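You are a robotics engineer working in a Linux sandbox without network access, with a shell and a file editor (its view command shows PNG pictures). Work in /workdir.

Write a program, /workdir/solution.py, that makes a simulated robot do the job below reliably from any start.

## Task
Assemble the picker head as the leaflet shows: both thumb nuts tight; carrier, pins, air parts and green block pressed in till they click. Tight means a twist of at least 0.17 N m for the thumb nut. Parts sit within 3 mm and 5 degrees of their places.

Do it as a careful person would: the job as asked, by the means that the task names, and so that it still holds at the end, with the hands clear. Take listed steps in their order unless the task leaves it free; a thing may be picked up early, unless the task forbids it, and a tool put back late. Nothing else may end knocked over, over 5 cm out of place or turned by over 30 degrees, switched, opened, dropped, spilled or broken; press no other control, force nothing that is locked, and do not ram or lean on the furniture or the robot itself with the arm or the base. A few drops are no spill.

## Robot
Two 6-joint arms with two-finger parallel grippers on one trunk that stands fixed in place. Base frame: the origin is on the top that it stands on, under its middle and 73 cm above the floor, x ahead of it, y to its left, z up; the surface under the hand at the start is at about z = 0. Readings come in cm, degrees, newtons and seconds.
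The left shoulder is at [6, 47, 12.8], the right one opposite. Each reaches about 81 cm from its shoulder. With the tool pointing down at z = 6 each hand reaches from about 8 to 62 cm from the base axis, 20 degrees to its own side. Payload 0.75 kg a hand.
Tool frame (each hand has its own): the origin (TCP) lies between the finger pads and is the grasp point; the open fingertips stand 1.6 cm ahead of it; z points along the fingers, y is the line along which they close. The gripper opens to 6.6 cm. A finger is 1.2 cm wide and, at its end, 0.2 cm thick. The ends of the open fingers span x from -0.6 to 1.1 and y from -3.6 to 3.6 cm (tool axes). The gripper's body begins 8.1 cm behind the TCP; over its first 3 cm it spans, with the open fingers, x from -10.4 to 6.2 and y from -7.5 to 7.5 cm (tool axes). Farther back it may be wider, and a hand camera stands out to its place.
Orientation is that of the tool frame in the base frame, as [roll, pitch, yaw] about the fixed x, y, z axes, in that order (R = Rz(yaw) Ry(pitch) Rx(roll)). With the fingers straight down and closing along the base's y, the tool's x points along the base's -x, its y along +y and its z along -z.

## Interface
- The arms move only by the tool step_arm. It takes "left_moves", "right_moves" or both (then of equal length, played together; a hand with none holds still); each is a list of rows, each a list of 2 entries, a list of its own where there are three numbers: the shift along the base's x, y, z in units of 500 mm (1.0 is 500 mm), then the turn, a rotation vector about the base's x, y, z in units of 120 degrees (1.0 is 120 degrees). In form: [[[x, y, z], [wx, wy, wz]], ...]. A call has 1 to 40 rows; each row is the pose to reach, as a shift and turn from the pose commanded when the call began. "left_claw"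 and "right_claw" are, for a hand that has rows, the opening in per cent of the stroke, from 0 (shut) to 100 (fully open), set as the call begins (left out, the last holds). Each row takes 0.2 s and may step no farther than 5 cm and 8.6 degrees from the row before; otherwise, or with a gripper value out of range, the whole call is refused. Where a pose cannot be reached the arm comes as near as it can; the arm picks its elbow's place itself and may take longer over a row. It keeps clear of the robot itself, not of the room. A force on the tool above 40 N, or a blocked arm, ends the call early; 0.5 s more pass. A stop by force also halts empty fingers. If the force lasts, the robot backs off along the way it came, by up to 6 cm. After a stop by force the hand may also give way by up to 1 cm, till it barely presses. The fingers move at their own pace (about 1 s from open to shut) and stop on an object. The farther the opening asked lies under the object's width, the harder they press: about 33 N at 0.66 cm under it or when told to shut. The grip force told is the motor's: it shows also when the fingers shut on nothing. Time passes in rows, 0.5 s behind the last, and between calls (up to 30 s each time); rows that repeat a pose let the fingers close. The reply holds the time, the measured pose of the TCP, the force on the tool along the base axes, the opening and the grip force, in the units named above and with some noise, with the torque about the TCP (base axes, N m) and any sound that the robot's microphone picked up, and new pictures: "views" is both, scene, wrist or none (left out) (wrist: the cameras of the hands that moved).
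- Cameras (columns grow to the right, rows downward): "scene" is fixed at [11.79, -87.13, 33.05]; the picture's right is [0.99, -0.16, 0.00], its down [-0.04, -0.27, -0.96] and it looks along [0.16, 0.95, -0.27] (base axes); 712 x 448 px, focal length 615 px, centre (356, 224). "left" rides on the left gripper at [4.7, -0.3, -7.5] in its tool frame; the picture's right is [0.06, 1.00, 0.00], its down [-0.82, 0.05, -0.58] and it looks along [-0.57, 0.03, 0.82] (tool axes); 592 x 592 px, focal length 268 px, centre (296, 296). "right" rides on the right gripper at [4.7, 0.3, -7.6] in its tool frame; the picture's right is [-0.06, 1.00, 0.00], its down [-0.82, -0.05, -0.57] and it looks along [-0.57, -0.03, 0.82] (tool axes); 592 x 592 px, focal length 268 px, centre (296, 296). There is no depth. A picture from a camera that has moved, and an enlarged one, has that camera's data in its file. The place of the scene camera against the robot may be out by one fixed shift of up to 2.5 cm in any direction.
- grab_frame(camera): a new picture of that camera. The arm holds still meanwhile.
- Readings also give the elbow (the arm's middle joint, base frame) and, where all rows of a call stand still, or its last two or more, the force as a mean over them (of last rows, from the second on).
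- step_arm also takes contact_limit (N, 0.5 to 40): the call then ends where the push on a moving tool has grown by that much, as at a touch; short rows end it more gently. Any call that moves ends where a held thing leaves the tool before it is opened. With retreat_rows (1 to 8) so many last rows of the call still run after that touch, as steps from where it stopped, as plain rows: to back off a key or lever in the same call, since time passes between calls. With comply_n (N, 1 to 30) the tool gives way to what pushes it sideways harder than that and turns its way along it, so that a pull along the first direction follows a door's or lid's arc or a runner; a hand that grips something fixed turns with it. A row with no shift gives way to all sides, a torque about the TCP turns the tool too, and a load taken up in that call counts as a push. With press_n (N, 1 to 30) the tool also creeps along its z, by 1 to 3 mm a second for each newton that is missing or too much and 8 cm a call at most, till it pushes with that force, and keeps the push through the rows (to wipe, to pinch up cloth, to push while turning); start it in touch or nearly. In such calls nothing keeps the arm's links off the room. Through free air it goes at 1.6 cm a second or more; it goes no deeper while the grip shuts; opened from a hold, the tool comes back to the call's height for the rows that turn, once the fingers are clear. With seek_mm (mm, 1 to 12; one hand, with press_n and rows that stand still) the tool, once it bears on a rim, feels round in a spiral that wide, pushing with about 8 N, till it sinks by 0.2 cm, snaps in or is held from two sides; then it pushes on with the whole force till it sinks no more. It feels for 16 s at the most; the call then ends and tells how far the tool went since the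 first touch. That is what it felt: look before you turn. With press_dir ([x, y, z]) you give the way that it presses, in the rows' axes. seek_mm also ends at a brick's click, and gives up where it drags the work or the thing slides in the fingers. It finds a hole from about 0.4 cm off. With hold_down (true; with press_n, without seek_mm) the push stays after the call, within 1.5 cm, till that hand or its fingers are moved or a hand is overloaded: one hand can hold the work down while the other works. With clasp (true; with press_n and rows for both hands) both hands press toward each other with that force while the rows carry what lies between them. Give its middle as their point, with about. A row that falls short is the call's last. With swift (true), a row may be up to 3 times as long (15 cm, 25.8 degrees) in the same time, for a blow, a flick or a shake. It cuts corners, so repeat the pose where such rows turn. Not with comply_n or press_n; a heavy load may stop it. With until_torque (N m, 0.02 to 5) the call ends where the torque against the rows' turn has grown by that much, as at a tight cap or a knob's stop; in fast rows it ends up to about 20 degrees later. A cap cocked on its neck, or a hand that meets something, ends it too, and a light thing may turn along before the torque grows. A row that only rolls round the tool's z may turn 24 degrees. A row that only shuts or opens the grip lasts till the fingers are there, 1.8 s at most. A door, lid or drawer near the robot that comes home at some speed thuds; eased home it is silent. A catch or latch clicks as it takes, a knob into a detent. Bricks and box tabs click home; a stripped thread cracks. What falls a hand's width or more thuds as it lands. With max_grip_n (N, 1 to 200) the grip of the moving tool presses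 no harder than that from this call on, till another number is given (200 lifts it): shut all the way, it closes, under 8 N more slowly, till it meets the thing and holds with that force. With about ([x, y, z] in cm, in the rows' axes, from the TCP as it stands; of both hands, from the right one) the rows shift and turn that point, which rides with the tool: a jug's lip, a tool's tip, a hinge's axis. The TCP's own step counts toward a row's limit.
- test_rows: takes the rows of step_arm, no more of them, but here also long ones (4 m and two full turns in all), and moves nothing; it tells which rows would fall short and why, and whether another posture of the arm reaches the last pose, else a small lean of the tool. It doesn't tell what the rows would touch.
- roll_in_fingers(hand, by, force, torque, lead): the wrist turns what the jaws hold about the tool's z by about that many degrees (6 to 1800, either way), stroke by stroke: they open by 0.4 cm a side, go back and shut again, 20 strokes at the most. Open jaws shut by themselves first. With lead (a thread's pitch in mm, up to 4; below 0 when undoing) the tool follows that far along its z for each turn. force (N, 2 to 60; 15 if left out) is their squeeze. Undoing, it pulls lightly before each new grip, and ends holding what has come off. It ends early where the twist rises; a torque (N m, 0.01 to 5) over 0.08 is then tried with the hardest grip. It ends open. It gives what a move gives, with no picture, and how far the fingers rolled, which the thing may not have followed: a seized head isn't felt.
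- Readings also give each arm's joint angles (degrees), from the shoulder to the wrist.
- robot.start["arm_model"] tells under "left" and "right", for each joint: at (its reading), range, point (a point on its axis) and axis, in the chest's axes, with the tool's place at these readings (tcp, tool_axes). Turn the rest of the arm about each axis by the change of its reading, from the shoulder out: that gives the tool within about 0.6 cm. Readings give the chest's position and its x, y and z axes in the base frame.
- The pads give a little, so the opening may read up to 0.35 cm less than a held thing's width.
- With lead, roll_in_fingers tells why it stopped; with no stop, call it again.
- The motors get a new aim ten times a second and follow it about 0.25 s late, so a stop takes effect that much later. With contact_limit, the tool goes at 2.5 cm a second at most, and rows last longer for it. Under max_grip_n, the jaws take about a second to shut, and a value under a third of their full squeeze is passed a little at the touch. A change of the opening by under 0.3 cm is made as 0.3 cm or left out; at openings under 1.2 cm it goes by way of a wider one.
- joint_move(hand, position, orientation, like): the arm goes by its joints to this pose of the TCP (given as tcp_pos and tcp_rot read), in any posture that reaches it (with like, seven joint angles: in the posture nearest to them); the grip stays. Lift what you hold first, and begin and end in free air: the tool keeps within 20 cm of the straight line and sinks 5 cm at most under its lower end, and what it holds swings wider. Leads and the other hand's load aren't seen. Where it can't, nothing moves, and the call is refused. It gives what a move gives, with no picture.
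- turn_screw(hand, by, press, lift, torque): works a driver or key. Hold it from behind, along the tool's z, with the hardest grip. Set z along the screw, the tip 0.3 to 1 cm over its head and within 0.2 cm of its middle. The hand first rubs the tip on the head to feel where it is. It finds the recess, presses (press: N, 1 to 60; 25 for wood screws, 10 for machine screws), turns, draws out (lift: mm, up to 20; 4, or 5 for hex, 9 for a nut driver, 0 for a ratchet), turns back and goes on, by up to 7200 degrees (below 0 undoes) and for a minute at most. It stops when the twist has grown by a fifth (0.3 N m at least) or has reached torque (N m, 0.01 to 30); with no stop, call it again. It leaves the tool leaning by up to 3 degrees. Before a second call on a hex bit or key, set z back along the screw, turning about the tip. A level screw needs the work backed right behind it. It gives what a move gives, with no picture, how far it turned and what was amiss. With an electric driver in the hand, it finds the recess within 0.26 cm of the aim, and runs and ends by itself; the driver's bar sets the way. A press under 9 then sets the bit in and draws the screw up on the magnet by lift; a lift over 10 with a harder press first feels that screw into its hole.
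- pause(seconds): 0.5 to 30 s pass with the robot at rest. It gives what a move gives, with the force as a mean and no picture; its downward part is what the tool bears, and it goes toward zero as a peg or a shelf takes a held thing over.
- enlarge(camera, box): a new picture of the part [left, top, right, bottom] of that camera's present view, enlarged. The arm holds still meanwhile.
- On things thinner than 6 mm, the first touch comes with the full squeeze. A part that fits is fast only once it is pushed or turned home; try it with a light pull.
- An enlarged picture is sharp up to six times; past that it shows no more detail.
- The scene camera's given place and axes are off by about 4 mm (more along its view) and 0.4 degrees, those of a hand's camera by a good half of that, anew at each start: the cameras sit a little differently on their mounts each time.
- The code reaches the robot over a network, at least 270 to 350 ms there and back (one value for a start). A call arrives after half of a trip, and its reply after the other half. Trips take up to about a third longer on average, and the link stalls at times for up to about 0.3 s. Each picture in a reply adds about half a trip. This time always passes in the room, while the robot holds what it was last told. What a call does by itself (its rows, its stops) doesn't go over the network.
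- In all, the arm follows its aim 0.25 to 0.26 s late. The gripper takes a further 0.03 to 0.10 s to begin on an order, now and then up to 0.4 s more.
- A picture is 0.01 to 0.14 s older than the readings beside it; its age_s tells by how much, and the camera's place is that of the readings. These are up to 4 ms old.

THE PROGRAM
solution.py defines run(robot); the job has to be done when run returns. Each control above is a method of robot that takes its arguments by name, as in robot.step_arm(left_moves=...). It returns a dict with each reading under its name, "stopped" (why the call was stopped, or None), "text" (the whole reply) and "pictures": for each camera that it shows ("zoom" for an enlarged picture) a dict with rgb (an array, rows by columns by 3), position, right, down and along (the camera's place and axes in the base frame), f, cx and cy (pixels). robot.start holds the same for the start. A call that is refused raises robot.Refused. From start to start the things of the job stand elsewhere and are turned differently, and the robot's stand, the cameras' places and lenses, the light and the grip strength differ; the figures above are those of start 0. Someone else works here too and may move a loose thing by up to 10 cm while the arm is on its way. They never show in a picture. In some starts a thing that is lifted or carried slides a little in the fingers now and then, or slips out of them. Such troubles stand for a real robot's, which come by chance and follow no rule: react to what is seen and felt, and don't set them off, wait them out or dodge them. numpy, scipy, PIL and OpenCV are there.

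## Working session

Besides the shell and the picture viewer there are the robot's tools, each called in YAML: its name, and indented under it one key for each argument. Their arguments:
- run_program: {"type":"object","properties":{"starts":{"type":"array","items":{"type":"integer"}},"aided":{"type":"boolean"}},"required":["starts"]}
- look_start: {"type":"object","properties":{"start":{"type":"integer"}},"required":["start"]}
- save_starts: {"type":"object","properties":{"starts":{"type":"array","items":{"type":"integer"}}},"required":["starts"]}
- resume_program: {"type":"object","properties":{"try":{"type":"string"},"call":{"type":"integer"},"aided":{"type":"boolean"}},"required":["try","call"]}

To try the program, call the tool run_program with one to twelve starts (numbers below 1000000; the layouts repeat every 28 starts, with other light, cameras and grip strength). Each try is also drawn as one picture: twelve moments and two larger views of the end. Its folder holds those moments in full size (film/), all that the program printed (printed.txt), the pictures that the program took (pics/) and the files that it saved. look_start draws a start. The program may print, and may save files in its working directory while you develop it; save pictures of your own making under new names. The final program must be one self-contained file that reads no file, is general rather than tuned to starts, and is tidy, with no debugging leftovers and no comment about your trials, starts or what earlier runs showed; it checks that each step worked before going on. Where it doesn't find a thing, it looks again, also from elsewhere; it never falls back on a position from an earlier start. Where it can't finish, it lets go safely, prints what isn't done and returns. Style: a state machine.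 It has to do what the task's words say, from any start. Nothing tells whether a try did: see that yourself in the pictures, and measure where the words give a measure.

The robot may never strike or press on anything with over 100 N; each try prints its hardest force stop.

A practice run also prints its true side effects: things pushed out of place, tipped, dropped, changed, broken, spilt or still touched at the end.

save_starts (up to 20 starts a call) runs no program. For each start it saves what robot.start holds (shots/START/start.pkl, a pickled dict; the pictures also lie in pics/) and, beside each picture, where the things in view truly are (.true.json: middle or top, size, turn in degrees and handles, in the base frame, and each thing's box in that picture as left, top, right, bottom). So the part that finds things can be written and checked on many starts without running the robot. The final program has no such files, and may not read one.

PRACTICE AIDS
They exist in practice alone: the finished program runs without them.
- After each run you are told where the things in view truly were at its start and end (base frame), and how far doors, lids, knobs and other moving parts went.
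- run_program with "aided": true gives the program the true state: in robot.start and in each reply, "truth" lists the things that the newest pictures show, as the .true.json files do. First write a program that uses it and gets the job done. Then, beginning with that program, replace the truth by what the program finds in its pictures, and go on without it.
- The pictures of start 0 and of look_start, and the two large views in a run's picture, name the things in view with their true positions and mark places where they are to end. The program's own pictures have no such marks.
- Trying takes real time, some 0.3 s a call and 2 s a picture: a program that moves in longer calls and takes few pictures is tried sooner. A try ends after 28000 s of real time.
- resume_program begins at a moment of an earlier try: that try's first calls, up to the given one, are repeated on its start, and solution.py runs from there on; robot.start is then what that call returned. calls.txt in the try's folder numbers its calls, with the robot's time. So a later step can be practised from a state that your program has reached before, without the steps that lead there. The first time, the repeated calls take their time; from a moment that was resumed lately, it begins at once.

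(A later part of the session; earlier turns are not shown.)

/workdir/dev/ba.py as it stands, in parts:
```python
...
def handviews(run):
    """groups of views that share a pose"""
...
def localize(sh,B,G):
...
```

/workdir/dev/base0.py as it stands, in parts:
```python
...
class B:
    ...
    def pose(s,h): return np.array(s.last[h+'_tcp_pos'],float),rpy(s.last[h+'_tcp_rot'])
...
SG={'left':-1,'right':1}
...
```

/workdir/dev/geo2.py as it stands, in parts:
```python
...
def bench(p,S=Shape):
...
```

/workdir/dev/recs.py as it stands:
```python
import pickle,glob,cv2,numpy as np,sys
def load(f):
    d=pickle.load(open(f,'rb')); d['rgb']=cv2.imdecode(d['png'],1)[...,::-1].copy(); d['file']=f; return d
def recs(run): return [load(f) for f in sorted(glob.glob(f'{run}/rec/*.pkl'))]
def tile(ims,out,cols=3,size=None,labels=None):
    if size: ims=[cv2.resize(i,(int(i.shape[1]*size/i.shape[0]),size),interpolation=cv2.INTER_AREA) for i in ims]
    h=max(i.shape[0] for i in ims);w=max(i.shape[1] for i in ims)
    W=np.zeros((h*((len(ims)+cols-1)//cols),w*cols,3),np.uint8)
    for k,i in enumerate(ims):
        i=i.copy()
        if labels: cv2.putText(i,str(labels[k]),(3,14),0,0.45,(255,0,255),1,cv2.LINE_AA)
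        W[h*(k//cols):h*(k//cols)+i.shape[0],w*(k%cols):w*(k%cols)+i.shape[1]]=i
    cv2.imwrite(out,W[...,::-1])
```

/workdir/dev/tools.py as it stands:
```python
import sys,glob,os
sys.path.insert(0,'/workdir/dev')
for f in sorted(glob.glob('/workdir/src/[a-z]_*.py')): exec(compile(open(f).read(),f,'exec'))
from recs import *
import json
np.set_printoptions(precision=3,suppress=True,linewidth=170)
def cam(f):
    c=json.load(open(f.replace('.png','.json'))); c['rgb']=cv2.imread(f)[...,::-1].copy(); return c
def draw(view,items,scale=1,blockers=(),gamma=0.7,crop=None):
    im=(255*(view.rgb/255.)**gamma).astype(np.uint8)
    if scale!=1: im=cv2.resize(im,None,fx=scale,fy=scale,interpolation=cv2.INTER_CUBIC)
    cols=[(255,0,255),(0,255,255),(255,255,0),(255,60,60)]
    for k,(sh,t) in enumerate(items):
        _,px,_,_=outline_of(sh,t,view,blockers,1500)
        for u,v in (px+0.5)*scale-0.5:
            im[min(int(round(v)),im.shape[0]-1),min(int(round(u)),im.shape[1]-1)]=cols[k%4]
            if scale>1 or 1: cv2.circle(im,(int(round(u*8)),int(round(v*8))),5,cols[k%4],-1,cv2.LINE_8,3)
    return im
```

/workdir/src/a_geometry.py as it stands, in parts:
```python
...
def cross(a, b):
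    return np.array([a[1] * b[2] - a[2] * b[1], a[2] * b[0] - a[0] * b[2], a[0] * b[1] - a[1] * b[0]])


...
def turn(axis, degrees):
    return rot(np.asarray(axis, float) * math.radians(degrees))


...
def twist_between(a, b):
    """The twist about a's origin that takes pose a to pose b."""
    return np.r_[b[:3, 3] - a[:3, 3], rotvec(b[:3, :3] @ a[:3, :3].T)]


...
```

View /workdir/pics/a.png

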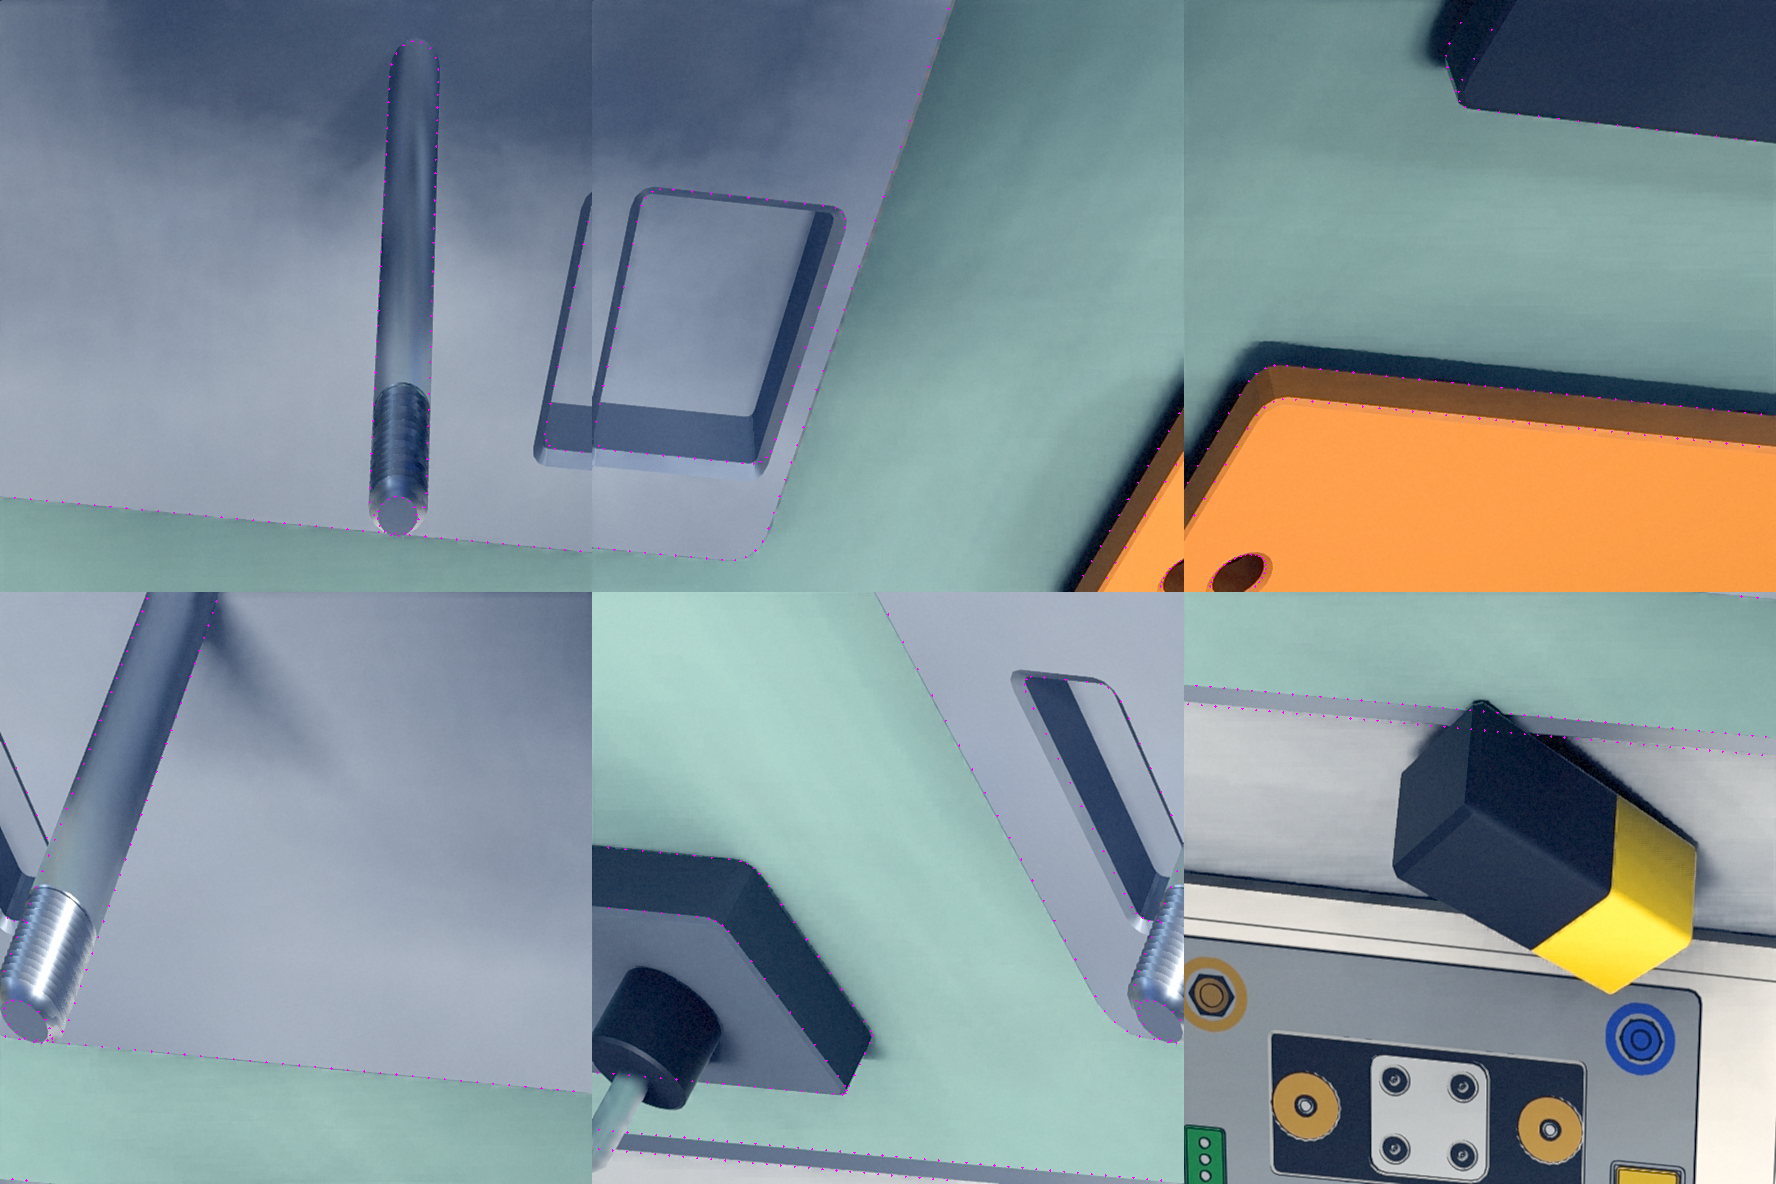

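```bash
cd /workdir; cat > dev/kin1.py <<'E'
from geo2 import *
P=pickle.load(open('dev/benchP2.pkl','rb')); sh=bench(P)
out={}
for run,XY in (('runs/007_start13',(42.5,-6)),('runs/007_start2',(37.5,-1)),('runs/007_start1',(32.5,9)),('runs/005_start8',(32.5,9)),('runs/005_start1',(32.5,9))):
    B=pose([*XY,0]); G=handviews(run)
    for g in G: localize(sh,B,g); del g['views']
    out[run]=G
pickle.dump(out,open('dev/kin.pkl','wb'))
E
python3 dev/kin1.py
cat > dev/kin2.py <<'E'
from tools import *
out=pickle.load(open('dev/kin.pkl','rb'))
SH={'left':np.array([6,47,12.8]),'right':np.array([6,-47,12.8])};SG={'left':-1,'right':1}
def joints(rd,h):
    q=rd[h+'_joint angles']; s=SG[h]
    return np.array([s*q[0],q[1],q[3],s*q[4],q[5],s*q[6]])
def chain(h,a):
    t=pose(SH[h]); O=[];A=[]
    for k,(off,ax) in enumerate((((0,0,0),EZ),((0,0,0),EY),((5.95,0,30),EY),((0,0,20),EZ),((0,0,10),EY),((0,0,10.48),EZ))):
        t=t@pose(off,turn(ax,a[k])); O.append(t[:3,3]);A.append(t[:3,:3]@ax)
    return t@pose((0,0,9.5)),np.array(O),np.array(A)
if __name__=='__main__':
  for run in ('runs/007_start13','runs/007_start2'):
    for g in out[run]:
        h=g['h']; a=joints(g['read'],h); t,O,A=chain(h,a)
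        true=g['cam']@inv(g['given'])@g['tool']
        e=twist_between(g['tool'],true)
        J=np.r_[np.cross(A,t[:3,3]-O).T,A.T]
        if g['tag']=='small' and run!='runs/007_start13': continue
        if h=='right' and run=='runs/007_start2': continue
        if h=='left' and run=='runs/007_start13' and g['tag']=='small': continue
        et=np.r_[g['tool'][:3,:3].T@e[:3],np.degrees(g['tool'][:3,:3].T@e[3:])]
        print(h[0],g['tag'][0],'%.2f'%g['score'],np.round(a).astype(int),np.round(e[:3],2),np.round(et[3:],1),'dq',np.round(np.degrees(np.linalg.solve(J,e)),2))
E
python3 dev/kin2.py
```

```text
l k 0.88 [ -60   -7  114   10   49 -129] [-0.22 -0.08 -0.16] [-0.8 -0.1 -1.1] dq [-0.23  0.37 -0.32 -0.39  0.69 -1.04]
l k 0.78 [-33  17  82   0  82  69] [0.09 0.53 0.06] [ 0.8  0.1 -0.9] dq [ 0.75  0.12 -0.28 -0.25  0.97 -0.14]
l k 0.88 [-62  17  80   0  84  -4] [-0.22  0.6  -0.06] [ 0.1  1.3 -0.9] dq [ 0.23 -0.34  0.64 -0.23  1.   -0.61]
l k 0.79 [-67  21  74   1  85 -94] [-0.27 -0.1  -0.08] [-1.2  0.7 -1.1] dq [-0.03  0.82 -1.11 -0.76  1.43 -1.03]
l k 0.87 [-61  24  72   8  94   6] [-0.18  0.6   0.01] [ 0.3  1.2 -0.8] dq [ 0.23 -0.4   0.74 -0.12  0.85 -0.59]
l k 0.76 [-31  10  92   0  80  73] [ 0.    0.45 -0.01] [ 0.6 -0.  -1. ] dq [ 0.65 -0.06  0.12 -0.19  0.5  -0.32]
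l k 0.86 [-44 -10 115   2  76  13] [-0.37  0.38  0.04] [ 0.4  1.  -1. ] dq [ 0.1  -0.29  0.22 -0.12  1.17 -0.88]
l k 0.89 [-34   7  96  -1  76  23] [-0.31  0.49  0.11] [ 0.6  0.9 -1. ] dq [ 0.45 -0.34  0.23 -0.24  1.19 -0.48]
l k 0.90 [-40   7  96   0  78  10] [-0.44  0.41  0.08] [ 0.2  1.  -1. ] dq [ 0.07 -0.51  0.53 -0.05  0.95 -0.95]
l k 0.80 [-54  43  40  19 111  84] [0.48 0.46 0.15] [ 1.  -0.  -0.4] dq [ 0.78  1.   -1.99  0.16  1.69  0.72]
l k 0.80 [-37  27  65   1  90  66] [0.19 0.56 0.02] [ 1.   0.1 -0.8] dq [ 0.79  0.35 -0.6  -0.3   1.22  0.04]
l k 0.90 [-54  27  67   8 111 -31] [-0.39  0.2   0.23] [-0.2  1.3 -0.6] dq [ 0.   -0.08 -0.02 -0.55  1.26 -0.79]
l k 0.85 [-33  27  74 -18  98  35] [-0.07  0.48  0.27] [ 0.8  0.5 -0.9] dq [ 0.57 -0.14 -0.04 -0.21  1.22 -0.43]
l k 0.78 [-48  44  34  -2 102 100] [ 0.6   0.37 -0.05] [ 0.7 -0.3 -0.6] dq [ 0.79  1.82 -3.27 -0.19  2.27  0.11]
l k 0.76 [-33  28  67  -5 101  78] [0.37 0.51 0.06] [ 1.2 -0.3 -0.6] dq [ 0.96  0.89 -1.36 -0.32  1.62  0.18]
l k 0.80 [-66   6  98   2  71 -57] [-0.34  0.29 -0.07] [-0.7  1.4 -1.1] dq [ 0.11  0.12 -0.12 -0.84  1.33 -0.69]
l k 0.88 [-51  24  68  -2  88   4] [-0.23  0.51  0.03] [ 0.3  1.2 -0.8] dq [ 0.27 -0.24  0.33 -0.25  1.17 -0.56]
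l k 0.75 [-65  32  58   1  89 -58] [-0.33  0.27 -0.12] [-0.8  1.1 -0.8] dq [-0.01  0.17 -0.1  -0.52  1.22 -0.81]
l k 0.85 [-50  25  68 -26  75 -90] [-0.17 -0.05  0.23] [-0.7  0.8 -1. ] dq [ 0.13  0.33 -0.83 -0.77  1.2  -0.94]
l k 0.82 [-50 -11 118  33  62  43] [-0.01  0.61  0.02] [ 0.8  0.9 -0.8] dq [ 0.56 -0.18  0.04 -0.13  1.03 -0.16]
l k 0.70 [-70  29  60   0  91 -68] [-0.34  0.35 -0.02] [-0.8  1.1 -0.5] dq [ 0.07 -0.13  0.27 -0.75  0.98 -0.48]
l k 0.71 [-59  44  38 -21  94 -93] [-0.27 -0.03  0.8 ] [-0.8  1.5 -0.7] dq [ 0.26  1.06 -3.16 -1.63  2.81 -1.27]
l k 0.85 [-54  21  77  -1  85  -8] [-0.35  0.49 -0.  ] [-0.   1.2 -0.9] dq [ 0.07 -0.38  0.64 -0.14  0.9  -0.81]
l k 0.81 [-55  20  72  28  81  63] [0.17 0.61 0.01] [ 1.   0.4 -0.7] dq [ 0.59 -0.07 -0.   -0.12  0.87 -0.09]
l k 0.90 [-48   5  97   1  81 -31] [-0.53  0.28 -0.01] [-0.1  1.  -1. ] dq [-0.07 -0.43  0.59 -0.48  0.76 -0.96]
l k 0.87 [-42  30  59  -7  97  16] [-0.16  0.52  0.14] [ 0.6  0.9 -0.8] dq [ 0.44 -0.24  0.25 -0.29  1.13 -0.4 ]
r k 0.65 [61 19 79  0 83 67] [-0.4   0.31  0.4 ] [-0.6  1.1  2.3] dq [ 0.07 -0.02 -0.74  1.28  0.67  2.18]
r k 0.73 [ 57  18  79   1  85 -10] [-0.16  0.01  0.23] [-0.8 -0.7  1.7] dq [-0.23 -0.6   0.46  0.91 -0.4   1.43]
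r k 0.73 [ 54  12  90   1  79 -16] [-0.13 -0.05  0.2 ] [-0.6 -0.9  1.8] dq [-0.31 -0.75  0.67  0.88 -0.62  1.31]
r k 0.87 [ 55  47  30  -7  96 -95] [ 0.06 -0.02  0.16] [ 0.9 -1.2  1.5] dq [-0.53 -1.35  2.21  1.38 -1.74  1.21]
r k 0.82 [ 63  40  53 -21  76 -36] [-0.09 -0.11  0.16] [-0.4 -1.   1.9] dq [-0.31 -0.97  1.29  0.99 -1.02  1.48]
r k 0.80 [ 39  15  83   1  81 -63] [ 0.05 -0.05  0.15] [ 0.1 -1.3  1.7] dq [-0.58 -0.52  0.49  1.11 -0.68  0.91]
r s 0.79 [ 39  15  83   1  81 -63] [ 0.   -0.06  0.12] [ 0.1 -1.3  1.6] dq [-0.57 -0.6   0.66  1.11 -0.77  0.9 ]
r s 0.80 [ 39  15  83   1  81 -63] [-0.01 -0.06  0.11] [ 0.2 -1.3  1.7] dq [-0.55 -0.62  0.71  1.09 -0.82  0.93]
r s 0.79 [ 39  15  83   1  81 -63] [ 0.06 -0.06  0.14] [ 0.1 -1.3  1.7] dq [-0.61 -0.52  0.49  1.11 -0.68  0.9 ]
r s 0.79 [ 39  15  83   1  81 -63] [ 0.04 -0.06  0.14] [ 0.1 -1.3  1.7] dq [-0.6  -0.52  0.51  1.13 -0.68  0.88]
r s 0.79 [ 39  15  83   1  81 -63] [ 0.03 -0.06  0.14] [ 0.1 -1.3  1.7] dq [-0.59 -0.53  0.52  1.12 -0.67  0.91]
r s 0.80 [ 39  15  83   1  81 -63] [ 0.04 -0.06  0.14] [ 0.1 -1.3  1.7] dq [-0.6  -0.54  0.53  1.12 -0.69  0.89]
r s 0.80 [ 39  15  83   1  81 -63] [ 0.04 -0.06  0.14] [ 0.2 -1.3  1.7] dq [-0.6  -0.54  0.54  1.11 -0.71  0.89]
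r s 0.80 [ 39  15  83   1  81 -63] [ 0.03 -0.07  0.14] [ 0.2 -1.3  1.7] dq [-0.6  -0.56  0.57  1.1  -0.72  0.89]
r k 0.81 [ 36  35  54   4 112  93] [-0.12  0.21  0.1 ] [-0.2  1.3  1.1] dq [-0.22 -0.13  0.03  1.27 -0.13  1.41]
r k 0.80 [ 60  43  40 -12 115  32] [-0.26  0.03  0.11] [-1.1  0.3  1.2] dq [-0.14 -0.77  0.99  1.2  -0.57  1.58]
r k 0.75 [ 61  38  48  -2 100   4] [-0.14 -0.09  0.25] [-1.2 -0.4  1.4] dq [-0.35 -0.94  1.13  1.13 -0.73  1.23]
r k 0.77 [ 46  35  55 -29 120 -33] [-0.08 -0.02 -0.07] [-0.6 -0.9  1. ] dq [-0.26 -0.51  0.59  1.07 -0.58  1.38]
r k 0.82 [ 24  11  90  13  96 -25] [ 0.01 -0.03  0.19] [-0.6 -0.9  1.2] dq [-0.48 -0.47  0.3   0.77 -0.33  0.86]
r k 0.76 [ 63  18  80 -13  84  37] [-0.36  0.01  0.09] [-1.   0.2  1.7] dq [-0.   -0.65  0.64  0.96 -0.43  1.65]
r s 0.77 [ 63  18  80 -13  84  37] [-0.37  0.01  0.08] [-1.   0.2  1.8] dq [ 0.02 -0.66  0.69  0.91 -0.48  1.7 ]
r s 0.76 [ 63  18  80 -13  84  37] [-0.33  0.03  0.11] [-1.1  0.4  1.8] dq [-0.07 -0.54  0.43  1.08 -0.29  1.57]
r s 0.76 [ 63  18  80 -13  84  37] [-0.35  0.04  0.12] [-1.1  0.3  1.8] dq [-0.06 -0.56  0.43  1.08 -0.28  1.58]
r s 0.76 [ 62  18  80 -13  84  37] [-0.37  0.05  0.08] [-1.   0.3  1.8] dq [ 0.02 -0.56  0.53  0.97 -0.36  1.72]
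r s 0.76 [ 62  18  80 -13  84  37] [-0.37  0.03  0.08] [-1.   0.3  1.8] dq [ 0.02 -0.6   0.6   0.97 -0.41  1.71]
r s 0.76 [ 62  18  80 -13  84  37] [-0.38  0.03  0.07] [-1.   0.2  1.8] dq [ 0.03 -0.61  0.63  0.96 -0.44  1.73]
r s 0.76 [ 62  19  80 -13  84  37] [-0.38  0.03  0.11] [-1.   0.2  1.8] dq [ 0.02 -0.62  0.57  0.98 -0.38  1.7 ]
r s 0.76 [ 62  19  80 -13  84  37] [-0.38  0.03  0.1 ] [-1.   0.2  1.8] dq [ 0.03 -0.62  0.59  0.95 -0.4   1.73]
r k 0.83 [ 46  27  61  22 100  63] [-0.15  0.08  0.34] [-0.9  0.9  1.3] dq [-0.27 -0.47  0.37  1.17 -0.25  1.26]
r k 0.83 [ 53  16  82 -29  93 -36] [-0.17 -0.03 -0.  ] [-0.5 -1.   1.6] dq [-0.25 -0.59  0.48  0.98 -0.52  1.36]
r k 0.77 [ 52  42  37  -1 107 -62] [ 0.1  -0.05  0.11] [-0.1 -1.4  1.2] dq [-0.58 -0.57  0.78  1.26 -0.75  0.98]
r k 0.83 [ 26  37  51  40  98 106] [0.04 0.04 0.39] [-0.1  1.3  1.2] dq [-0.36 -0.23  0.17  1.23 -0.14  1.18]
r k 0.77 [55 23 74 -1 84 -2] [-0.15 -0.02  0.22] [-1.  -0.5  1.7] dq [-0.3  -0.63  0.55  1.03 -0.41  1.29]
r k 0.81 [ 69  36  54 -35 117 -24] [-0.15 -0.08  0.05] [-0.8 -0.8  1.1] dq [-0.18 -0.71  0.62  1.13 -0.45  1.46]
r s 0.81 [ 69  36  53 -36 117 -24] [-0.14 -0.07  0.05] [-0.8 -0.9  1.1] dq [-0.18 -0.7   0.6   1.14 -0.46  1.45]
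r s 0.81 [ 69  36  53 -36 117 -24] [-0.13 -0.07  0.04] [-0.8 -0.8  1.1] dq [-0.19 -0.66  0.55  1.13 -0.43  1.44]
r s 0.81 [ 69  36  53 -36 117 -24] [-0.14 -0.06  0.04] [-0.8 -0.8  1.1] dq [-0.18 -0.64  0.52  1.12 -0.4   1.46]
r s 0.81 [ 69  36  53 -36 117 -24] [-0.13 -0.07  0.04] [-0.8 -0.8  1.1] dq [-0.18 -0.67  0.58  1.13 -0.45  1.45]
r s 0.81 [ 69  36  53 -36 117 -24] [-0.13 -0.06  0.06] [-0.9 -0.8  1.1] dq [-0.2  -0.64  0.46  1.14 -0.38  1.38]
r s 0.80 [ 69  36  53 -36 117 -24] [-0.14 -0.05  0.04] [-0.8 -0.8  1.1] dq [-0.17 -0.61  0.48  1.11 -0.4   1.44]
r s 0.80 [ 69  36  53 -36 117 -24] [-0.11 -0.06  0.04] [-0.9 -0.8  1.1] dq [-0.21 -0.62  0.47  1.14 -0.42  1.4 ]
r s 0.80 [ 69  36  53 -36 117 -24] [-0.15 -0.07  0.05] [-0.8 -0.8  1.1] dq [-0.16 -0.7   0.62  1.12 -0.46  1.48]
r k 0.80 [ 31  -8 110   0  79  -1] [-0.21 -0.02  0.07] [-1.  -0.8  1.7] dq [-0.48 -0.88  0.77  1.   -0.67  0.99]
r k 0.80 [  52   34   56  -18   84 -114] [0.05 0.04 0.03] [ 1.2 -1.   1.7] dq [-0.56 -0.46  0.48  1.51 -0.86  1.04]
r k 0.70 [65 34 55 -1 93 50] [-0.3   0.06  0.27] [-1.   0.6  1.6] dq [-0.08 -0.56  0.44  1.06 -0.29  1.58]
r k 0.82 [ 48  47  28   2 107 -75] [ 0.09 -0.07  0.09] [ 0.3 -1.4  1.2] dq [-0.57 -1.12  1.96  1.27 -1.45  1.  ]
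r k 0.77 [ 33  43  41   5 109 -53] [ 0.03 -0.14  0.03] [-0.1 -1.3  1.1] dq [-0.57 -1.05  1.83  1.05 -1.43  0.8 ]
r k 0.83 [ 16 -13 118   0  75 -51] [0.02 0.02 0.14] [-0.1 -1.1  1.8] dq [-0.65 -0.4   0.12  0.97 -0.3   0.92]
r s 0.83 [ 16 -13 118   0  74 -51] [0.02 0.02 0.13] [-0.1 -1.1  1.8] dq [-0.63 -0.41  0.15  0.97 -0.33  0.93]
r s 0.83 [ 16 -13 118   0  74 -51] [0.01 0.02 0.13] [-0.1 -1.1  1.8] dq [-0.64 -0.42  0.15  0.99 -0.31  0.93]
r s 0.82 [ 16 -13 118   0  74 -51] [0.01 0.02 0.14] [-0.2 -1.1  1.8] dq [-0.64 -0.39  0.1   0.98 -0.26  0.93]
r s 0.82 [ 15 -14 118   0  74 -52] [0.   0.02 0.15] [-0.1 -1.1  1.8] dq [-0.63 -0.44  0.13  0.99 -0.26  0.91]
r s 0.83 [ 15 -14 118   0  74 -52] [-0.01  0.01  0.16] [-0.1 -1.1  1.8] dq [-0.63 -0.48  0.15  0.97 -0.25  0.94]
r s 0.82 [ 15 -14 118   0  74 -52] [-0.01  0.02  0.13] [-0.1 -1.1  1.8] dq [-0.61 -0.49  0.22  0.97 -0.36  0.97]
r s 0.82 [ 15 -14 118   0  74 -52] [-0.    0.01  0.14] [-0.1 -1.1  1.8] dq [-0.66 -0.45  0.16  1.   -0.29  0.9 ]
r s 0.83 [ 16 -14 118   0  74 -51] [0.04 0.01 0.14] [-0.2 -1.1  1.8] dq [-0.7  -0.35  0.07  1.   -0.26  0.85]
r k 0.78 [ 39  15  80  -1  84 -24] [-0.12 -0.08  0.15] [-0.6 -1.   1.6] dq [-0.42 -0.76  0.82  0.96 -0.7   1.08]
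r k 0.80 [ 46  38  51  -6  94 -89] [ 0.13 -0.03  0.02] [ 0.5 -1.4  1.4] dq [-0.65 -0.3   0.38  1.39 -0.67  0.87]
l k 0.79 [-57   8  91   0  81 -86] [ 0.61  0.19 -0.23] [-1.1 -2.6  0.9] dq [-0.46  1.01 -0.89  2.73  0.82  0.04]
l k 0.85 [-38  12  94 -34  90  -5] [ 0.02  0.16 -0.64] [-3.2  0.5  0.1] dq [-1.1   0.7  -0.76  2.87  0.23 -0.83]
l k 0.83 [-67  13  98  41  79  38] [ 0.47 -0.22  0.25] [-2.2  1.6  1.1] dq [-0.52  0.45  0.02  2.74 -0.14 -0.18]
l k 0.87 [-50  32  59  -9  95 -34] [ 0.35  0.05 -0.42] [-2.9 -1.   0.2] dq [-0.81  1.23 -1.53  2.89  1.02 -0.39]
l k 0.79 [-26 -13 118  -1  78  72] [ 0.2   0.23 -0.09] [-0.6  2.7  1. ] dq [-1.36  0.37 -0.21  2.77  0.07 -0.97]
l k 0.86 [-55   4  96   2  80 -13] [ 0.42  0.07 -0.27] [-3.1 -0.2  0.9] dq [-1.02  0.75 -0.37  3.08  0.13 -0.66]
l k 0.83 [-33   3  98   0  80  39] [ 0.28  0.16 -0.25] [-1.8  2.   0.9] dq [-1.    0.6  -0.27  2.68  0.04 -0.55]
l k 0.82 [-61  17  80   1  82  13] [ 0.36  0.04 -0.31] [-2.7  1.1  0.8] dq [-0.85  0.68 -0.4   2.88  0.19 -0.42]
l k 0.83 [-42  -3 110 -35  50 -89] [ 0.09  0.03 -0.67] [-1.3 -2.1  1.8] dq [-0.6   1.08 -0.97  2.91  0.82 -0.48]
l k 0.82 [-52   8  93  -2  79 -58] [ 0.5   0.19 -0.29] [-2.1 -2.   0.9] dq [-0.66  0.87 -0.67  2.83  0.52 -0.25]
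l k 0.83 [-55  -4 109  -1  76  10] [ 0.45  0.15 -0.28] [-2.8  0.9  1.1] dq [-0.95  0.65 -0.21  2.93 -0.02 -0.54]
l k 0.79 [-38 -11 113  -1  78  51] [ 0.38  0.24 -0.21] [-1.4  2.2  1. ] dq [-0.94  0.61 -0.23  2.66 -0.04 -0.48]
l k 0.80 [ -62   34   56    3   91 -109] [ 0.54  0.15 -0.23] [-0.  -2.7  0.5] dq [-0.39  1.15 -1.45  2.59  1.22  0.2 ]
l k 0.79 [-58  17  77  16  90  53] [ 0.42  0.07 -0.09] [-1.4  2.1  0.6] dq [-0.58  0.49 -0.09  2.48 -0.02 -0.09]
l k 0.78 [-30  -1 101  -1  80  89] [ 0.38  0.24 -0.26] [0.7 2.3 1. ] dq [-0.66  0.92 -0.62  2.33  0.39 -0.06]
l k 0.76 [-77  47  30   0 103 -81] [ 0.5  -0.03 -0.19] [-1.5 -2.1 -0.1] dq [-0.35  2.78 -4.88  2.41  3.23  0.07]
l k 0.78 [-72  38  49   0  94 -70] [ 0.5  -0.02 -0.3 ] [-1.9 -2.3  0.2] dq [-0.53  1.61 -2.26  2.75  1.7  -0.08]
l k 0.84 [-48 -13 117  -3  67 -15] [ 0.41  0.1  -0.32] [-2.8 -0.3  1.5] dq [-1.19  0.79 -0.27  3.19 -0.17 -0.91]
l k 0.75 [-63  -6 112  -2  71 -58] [ 0.66  0.11 -0.23] [-2.  -1.7  1.2] dq [-0.42  1.02 -0.74  2.67  0.54 -0.05]
l k 0.85 [ -58   -7  110    0   63 -119] [ 0.55  0.16 -0.31] [ 0.3 -2.4  1.6] dq [-0.39  0.93 -0.54  2.6   0.5   0.06]
l k 0.77 [-54  38  46  -1  97  80] [ 0.29  0.14 -0.38] [0.2 2.2 0.2] dq [-0.45  0.71 -0.53  2.11  0.4  -0.01]
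l k 0.73 [-51  21  78  19  76 111] [ 0.41  0.05 -0.07] [1.3 1.8 1.3] dq [-0.45  0.84 -0.72  2.23  0.57  0.29]
l k 0.71 [-65  32  57  -4  78 -49] [ 0.27  0.21 -0.51] [-1.8 -1.7  1.6] dq [-0.6   0.01  0.79  2.68 -0.6   0.51]
l k 0.84 [-63  28  66  14 114  18] [ 0.38  0.03 -0.07] [-2.7  1.1 -0.6] dq [-0.75  0.53 -0.17  2.84  0.09 -0.15]
l k 0.82 [-54  20  75  -6  87  27] [ 0.29  0.1  -0.35] [-2.2  1.7  0.6] dq [-0.81  0.65 -0.5   2.71  0.33 -0.32]
```

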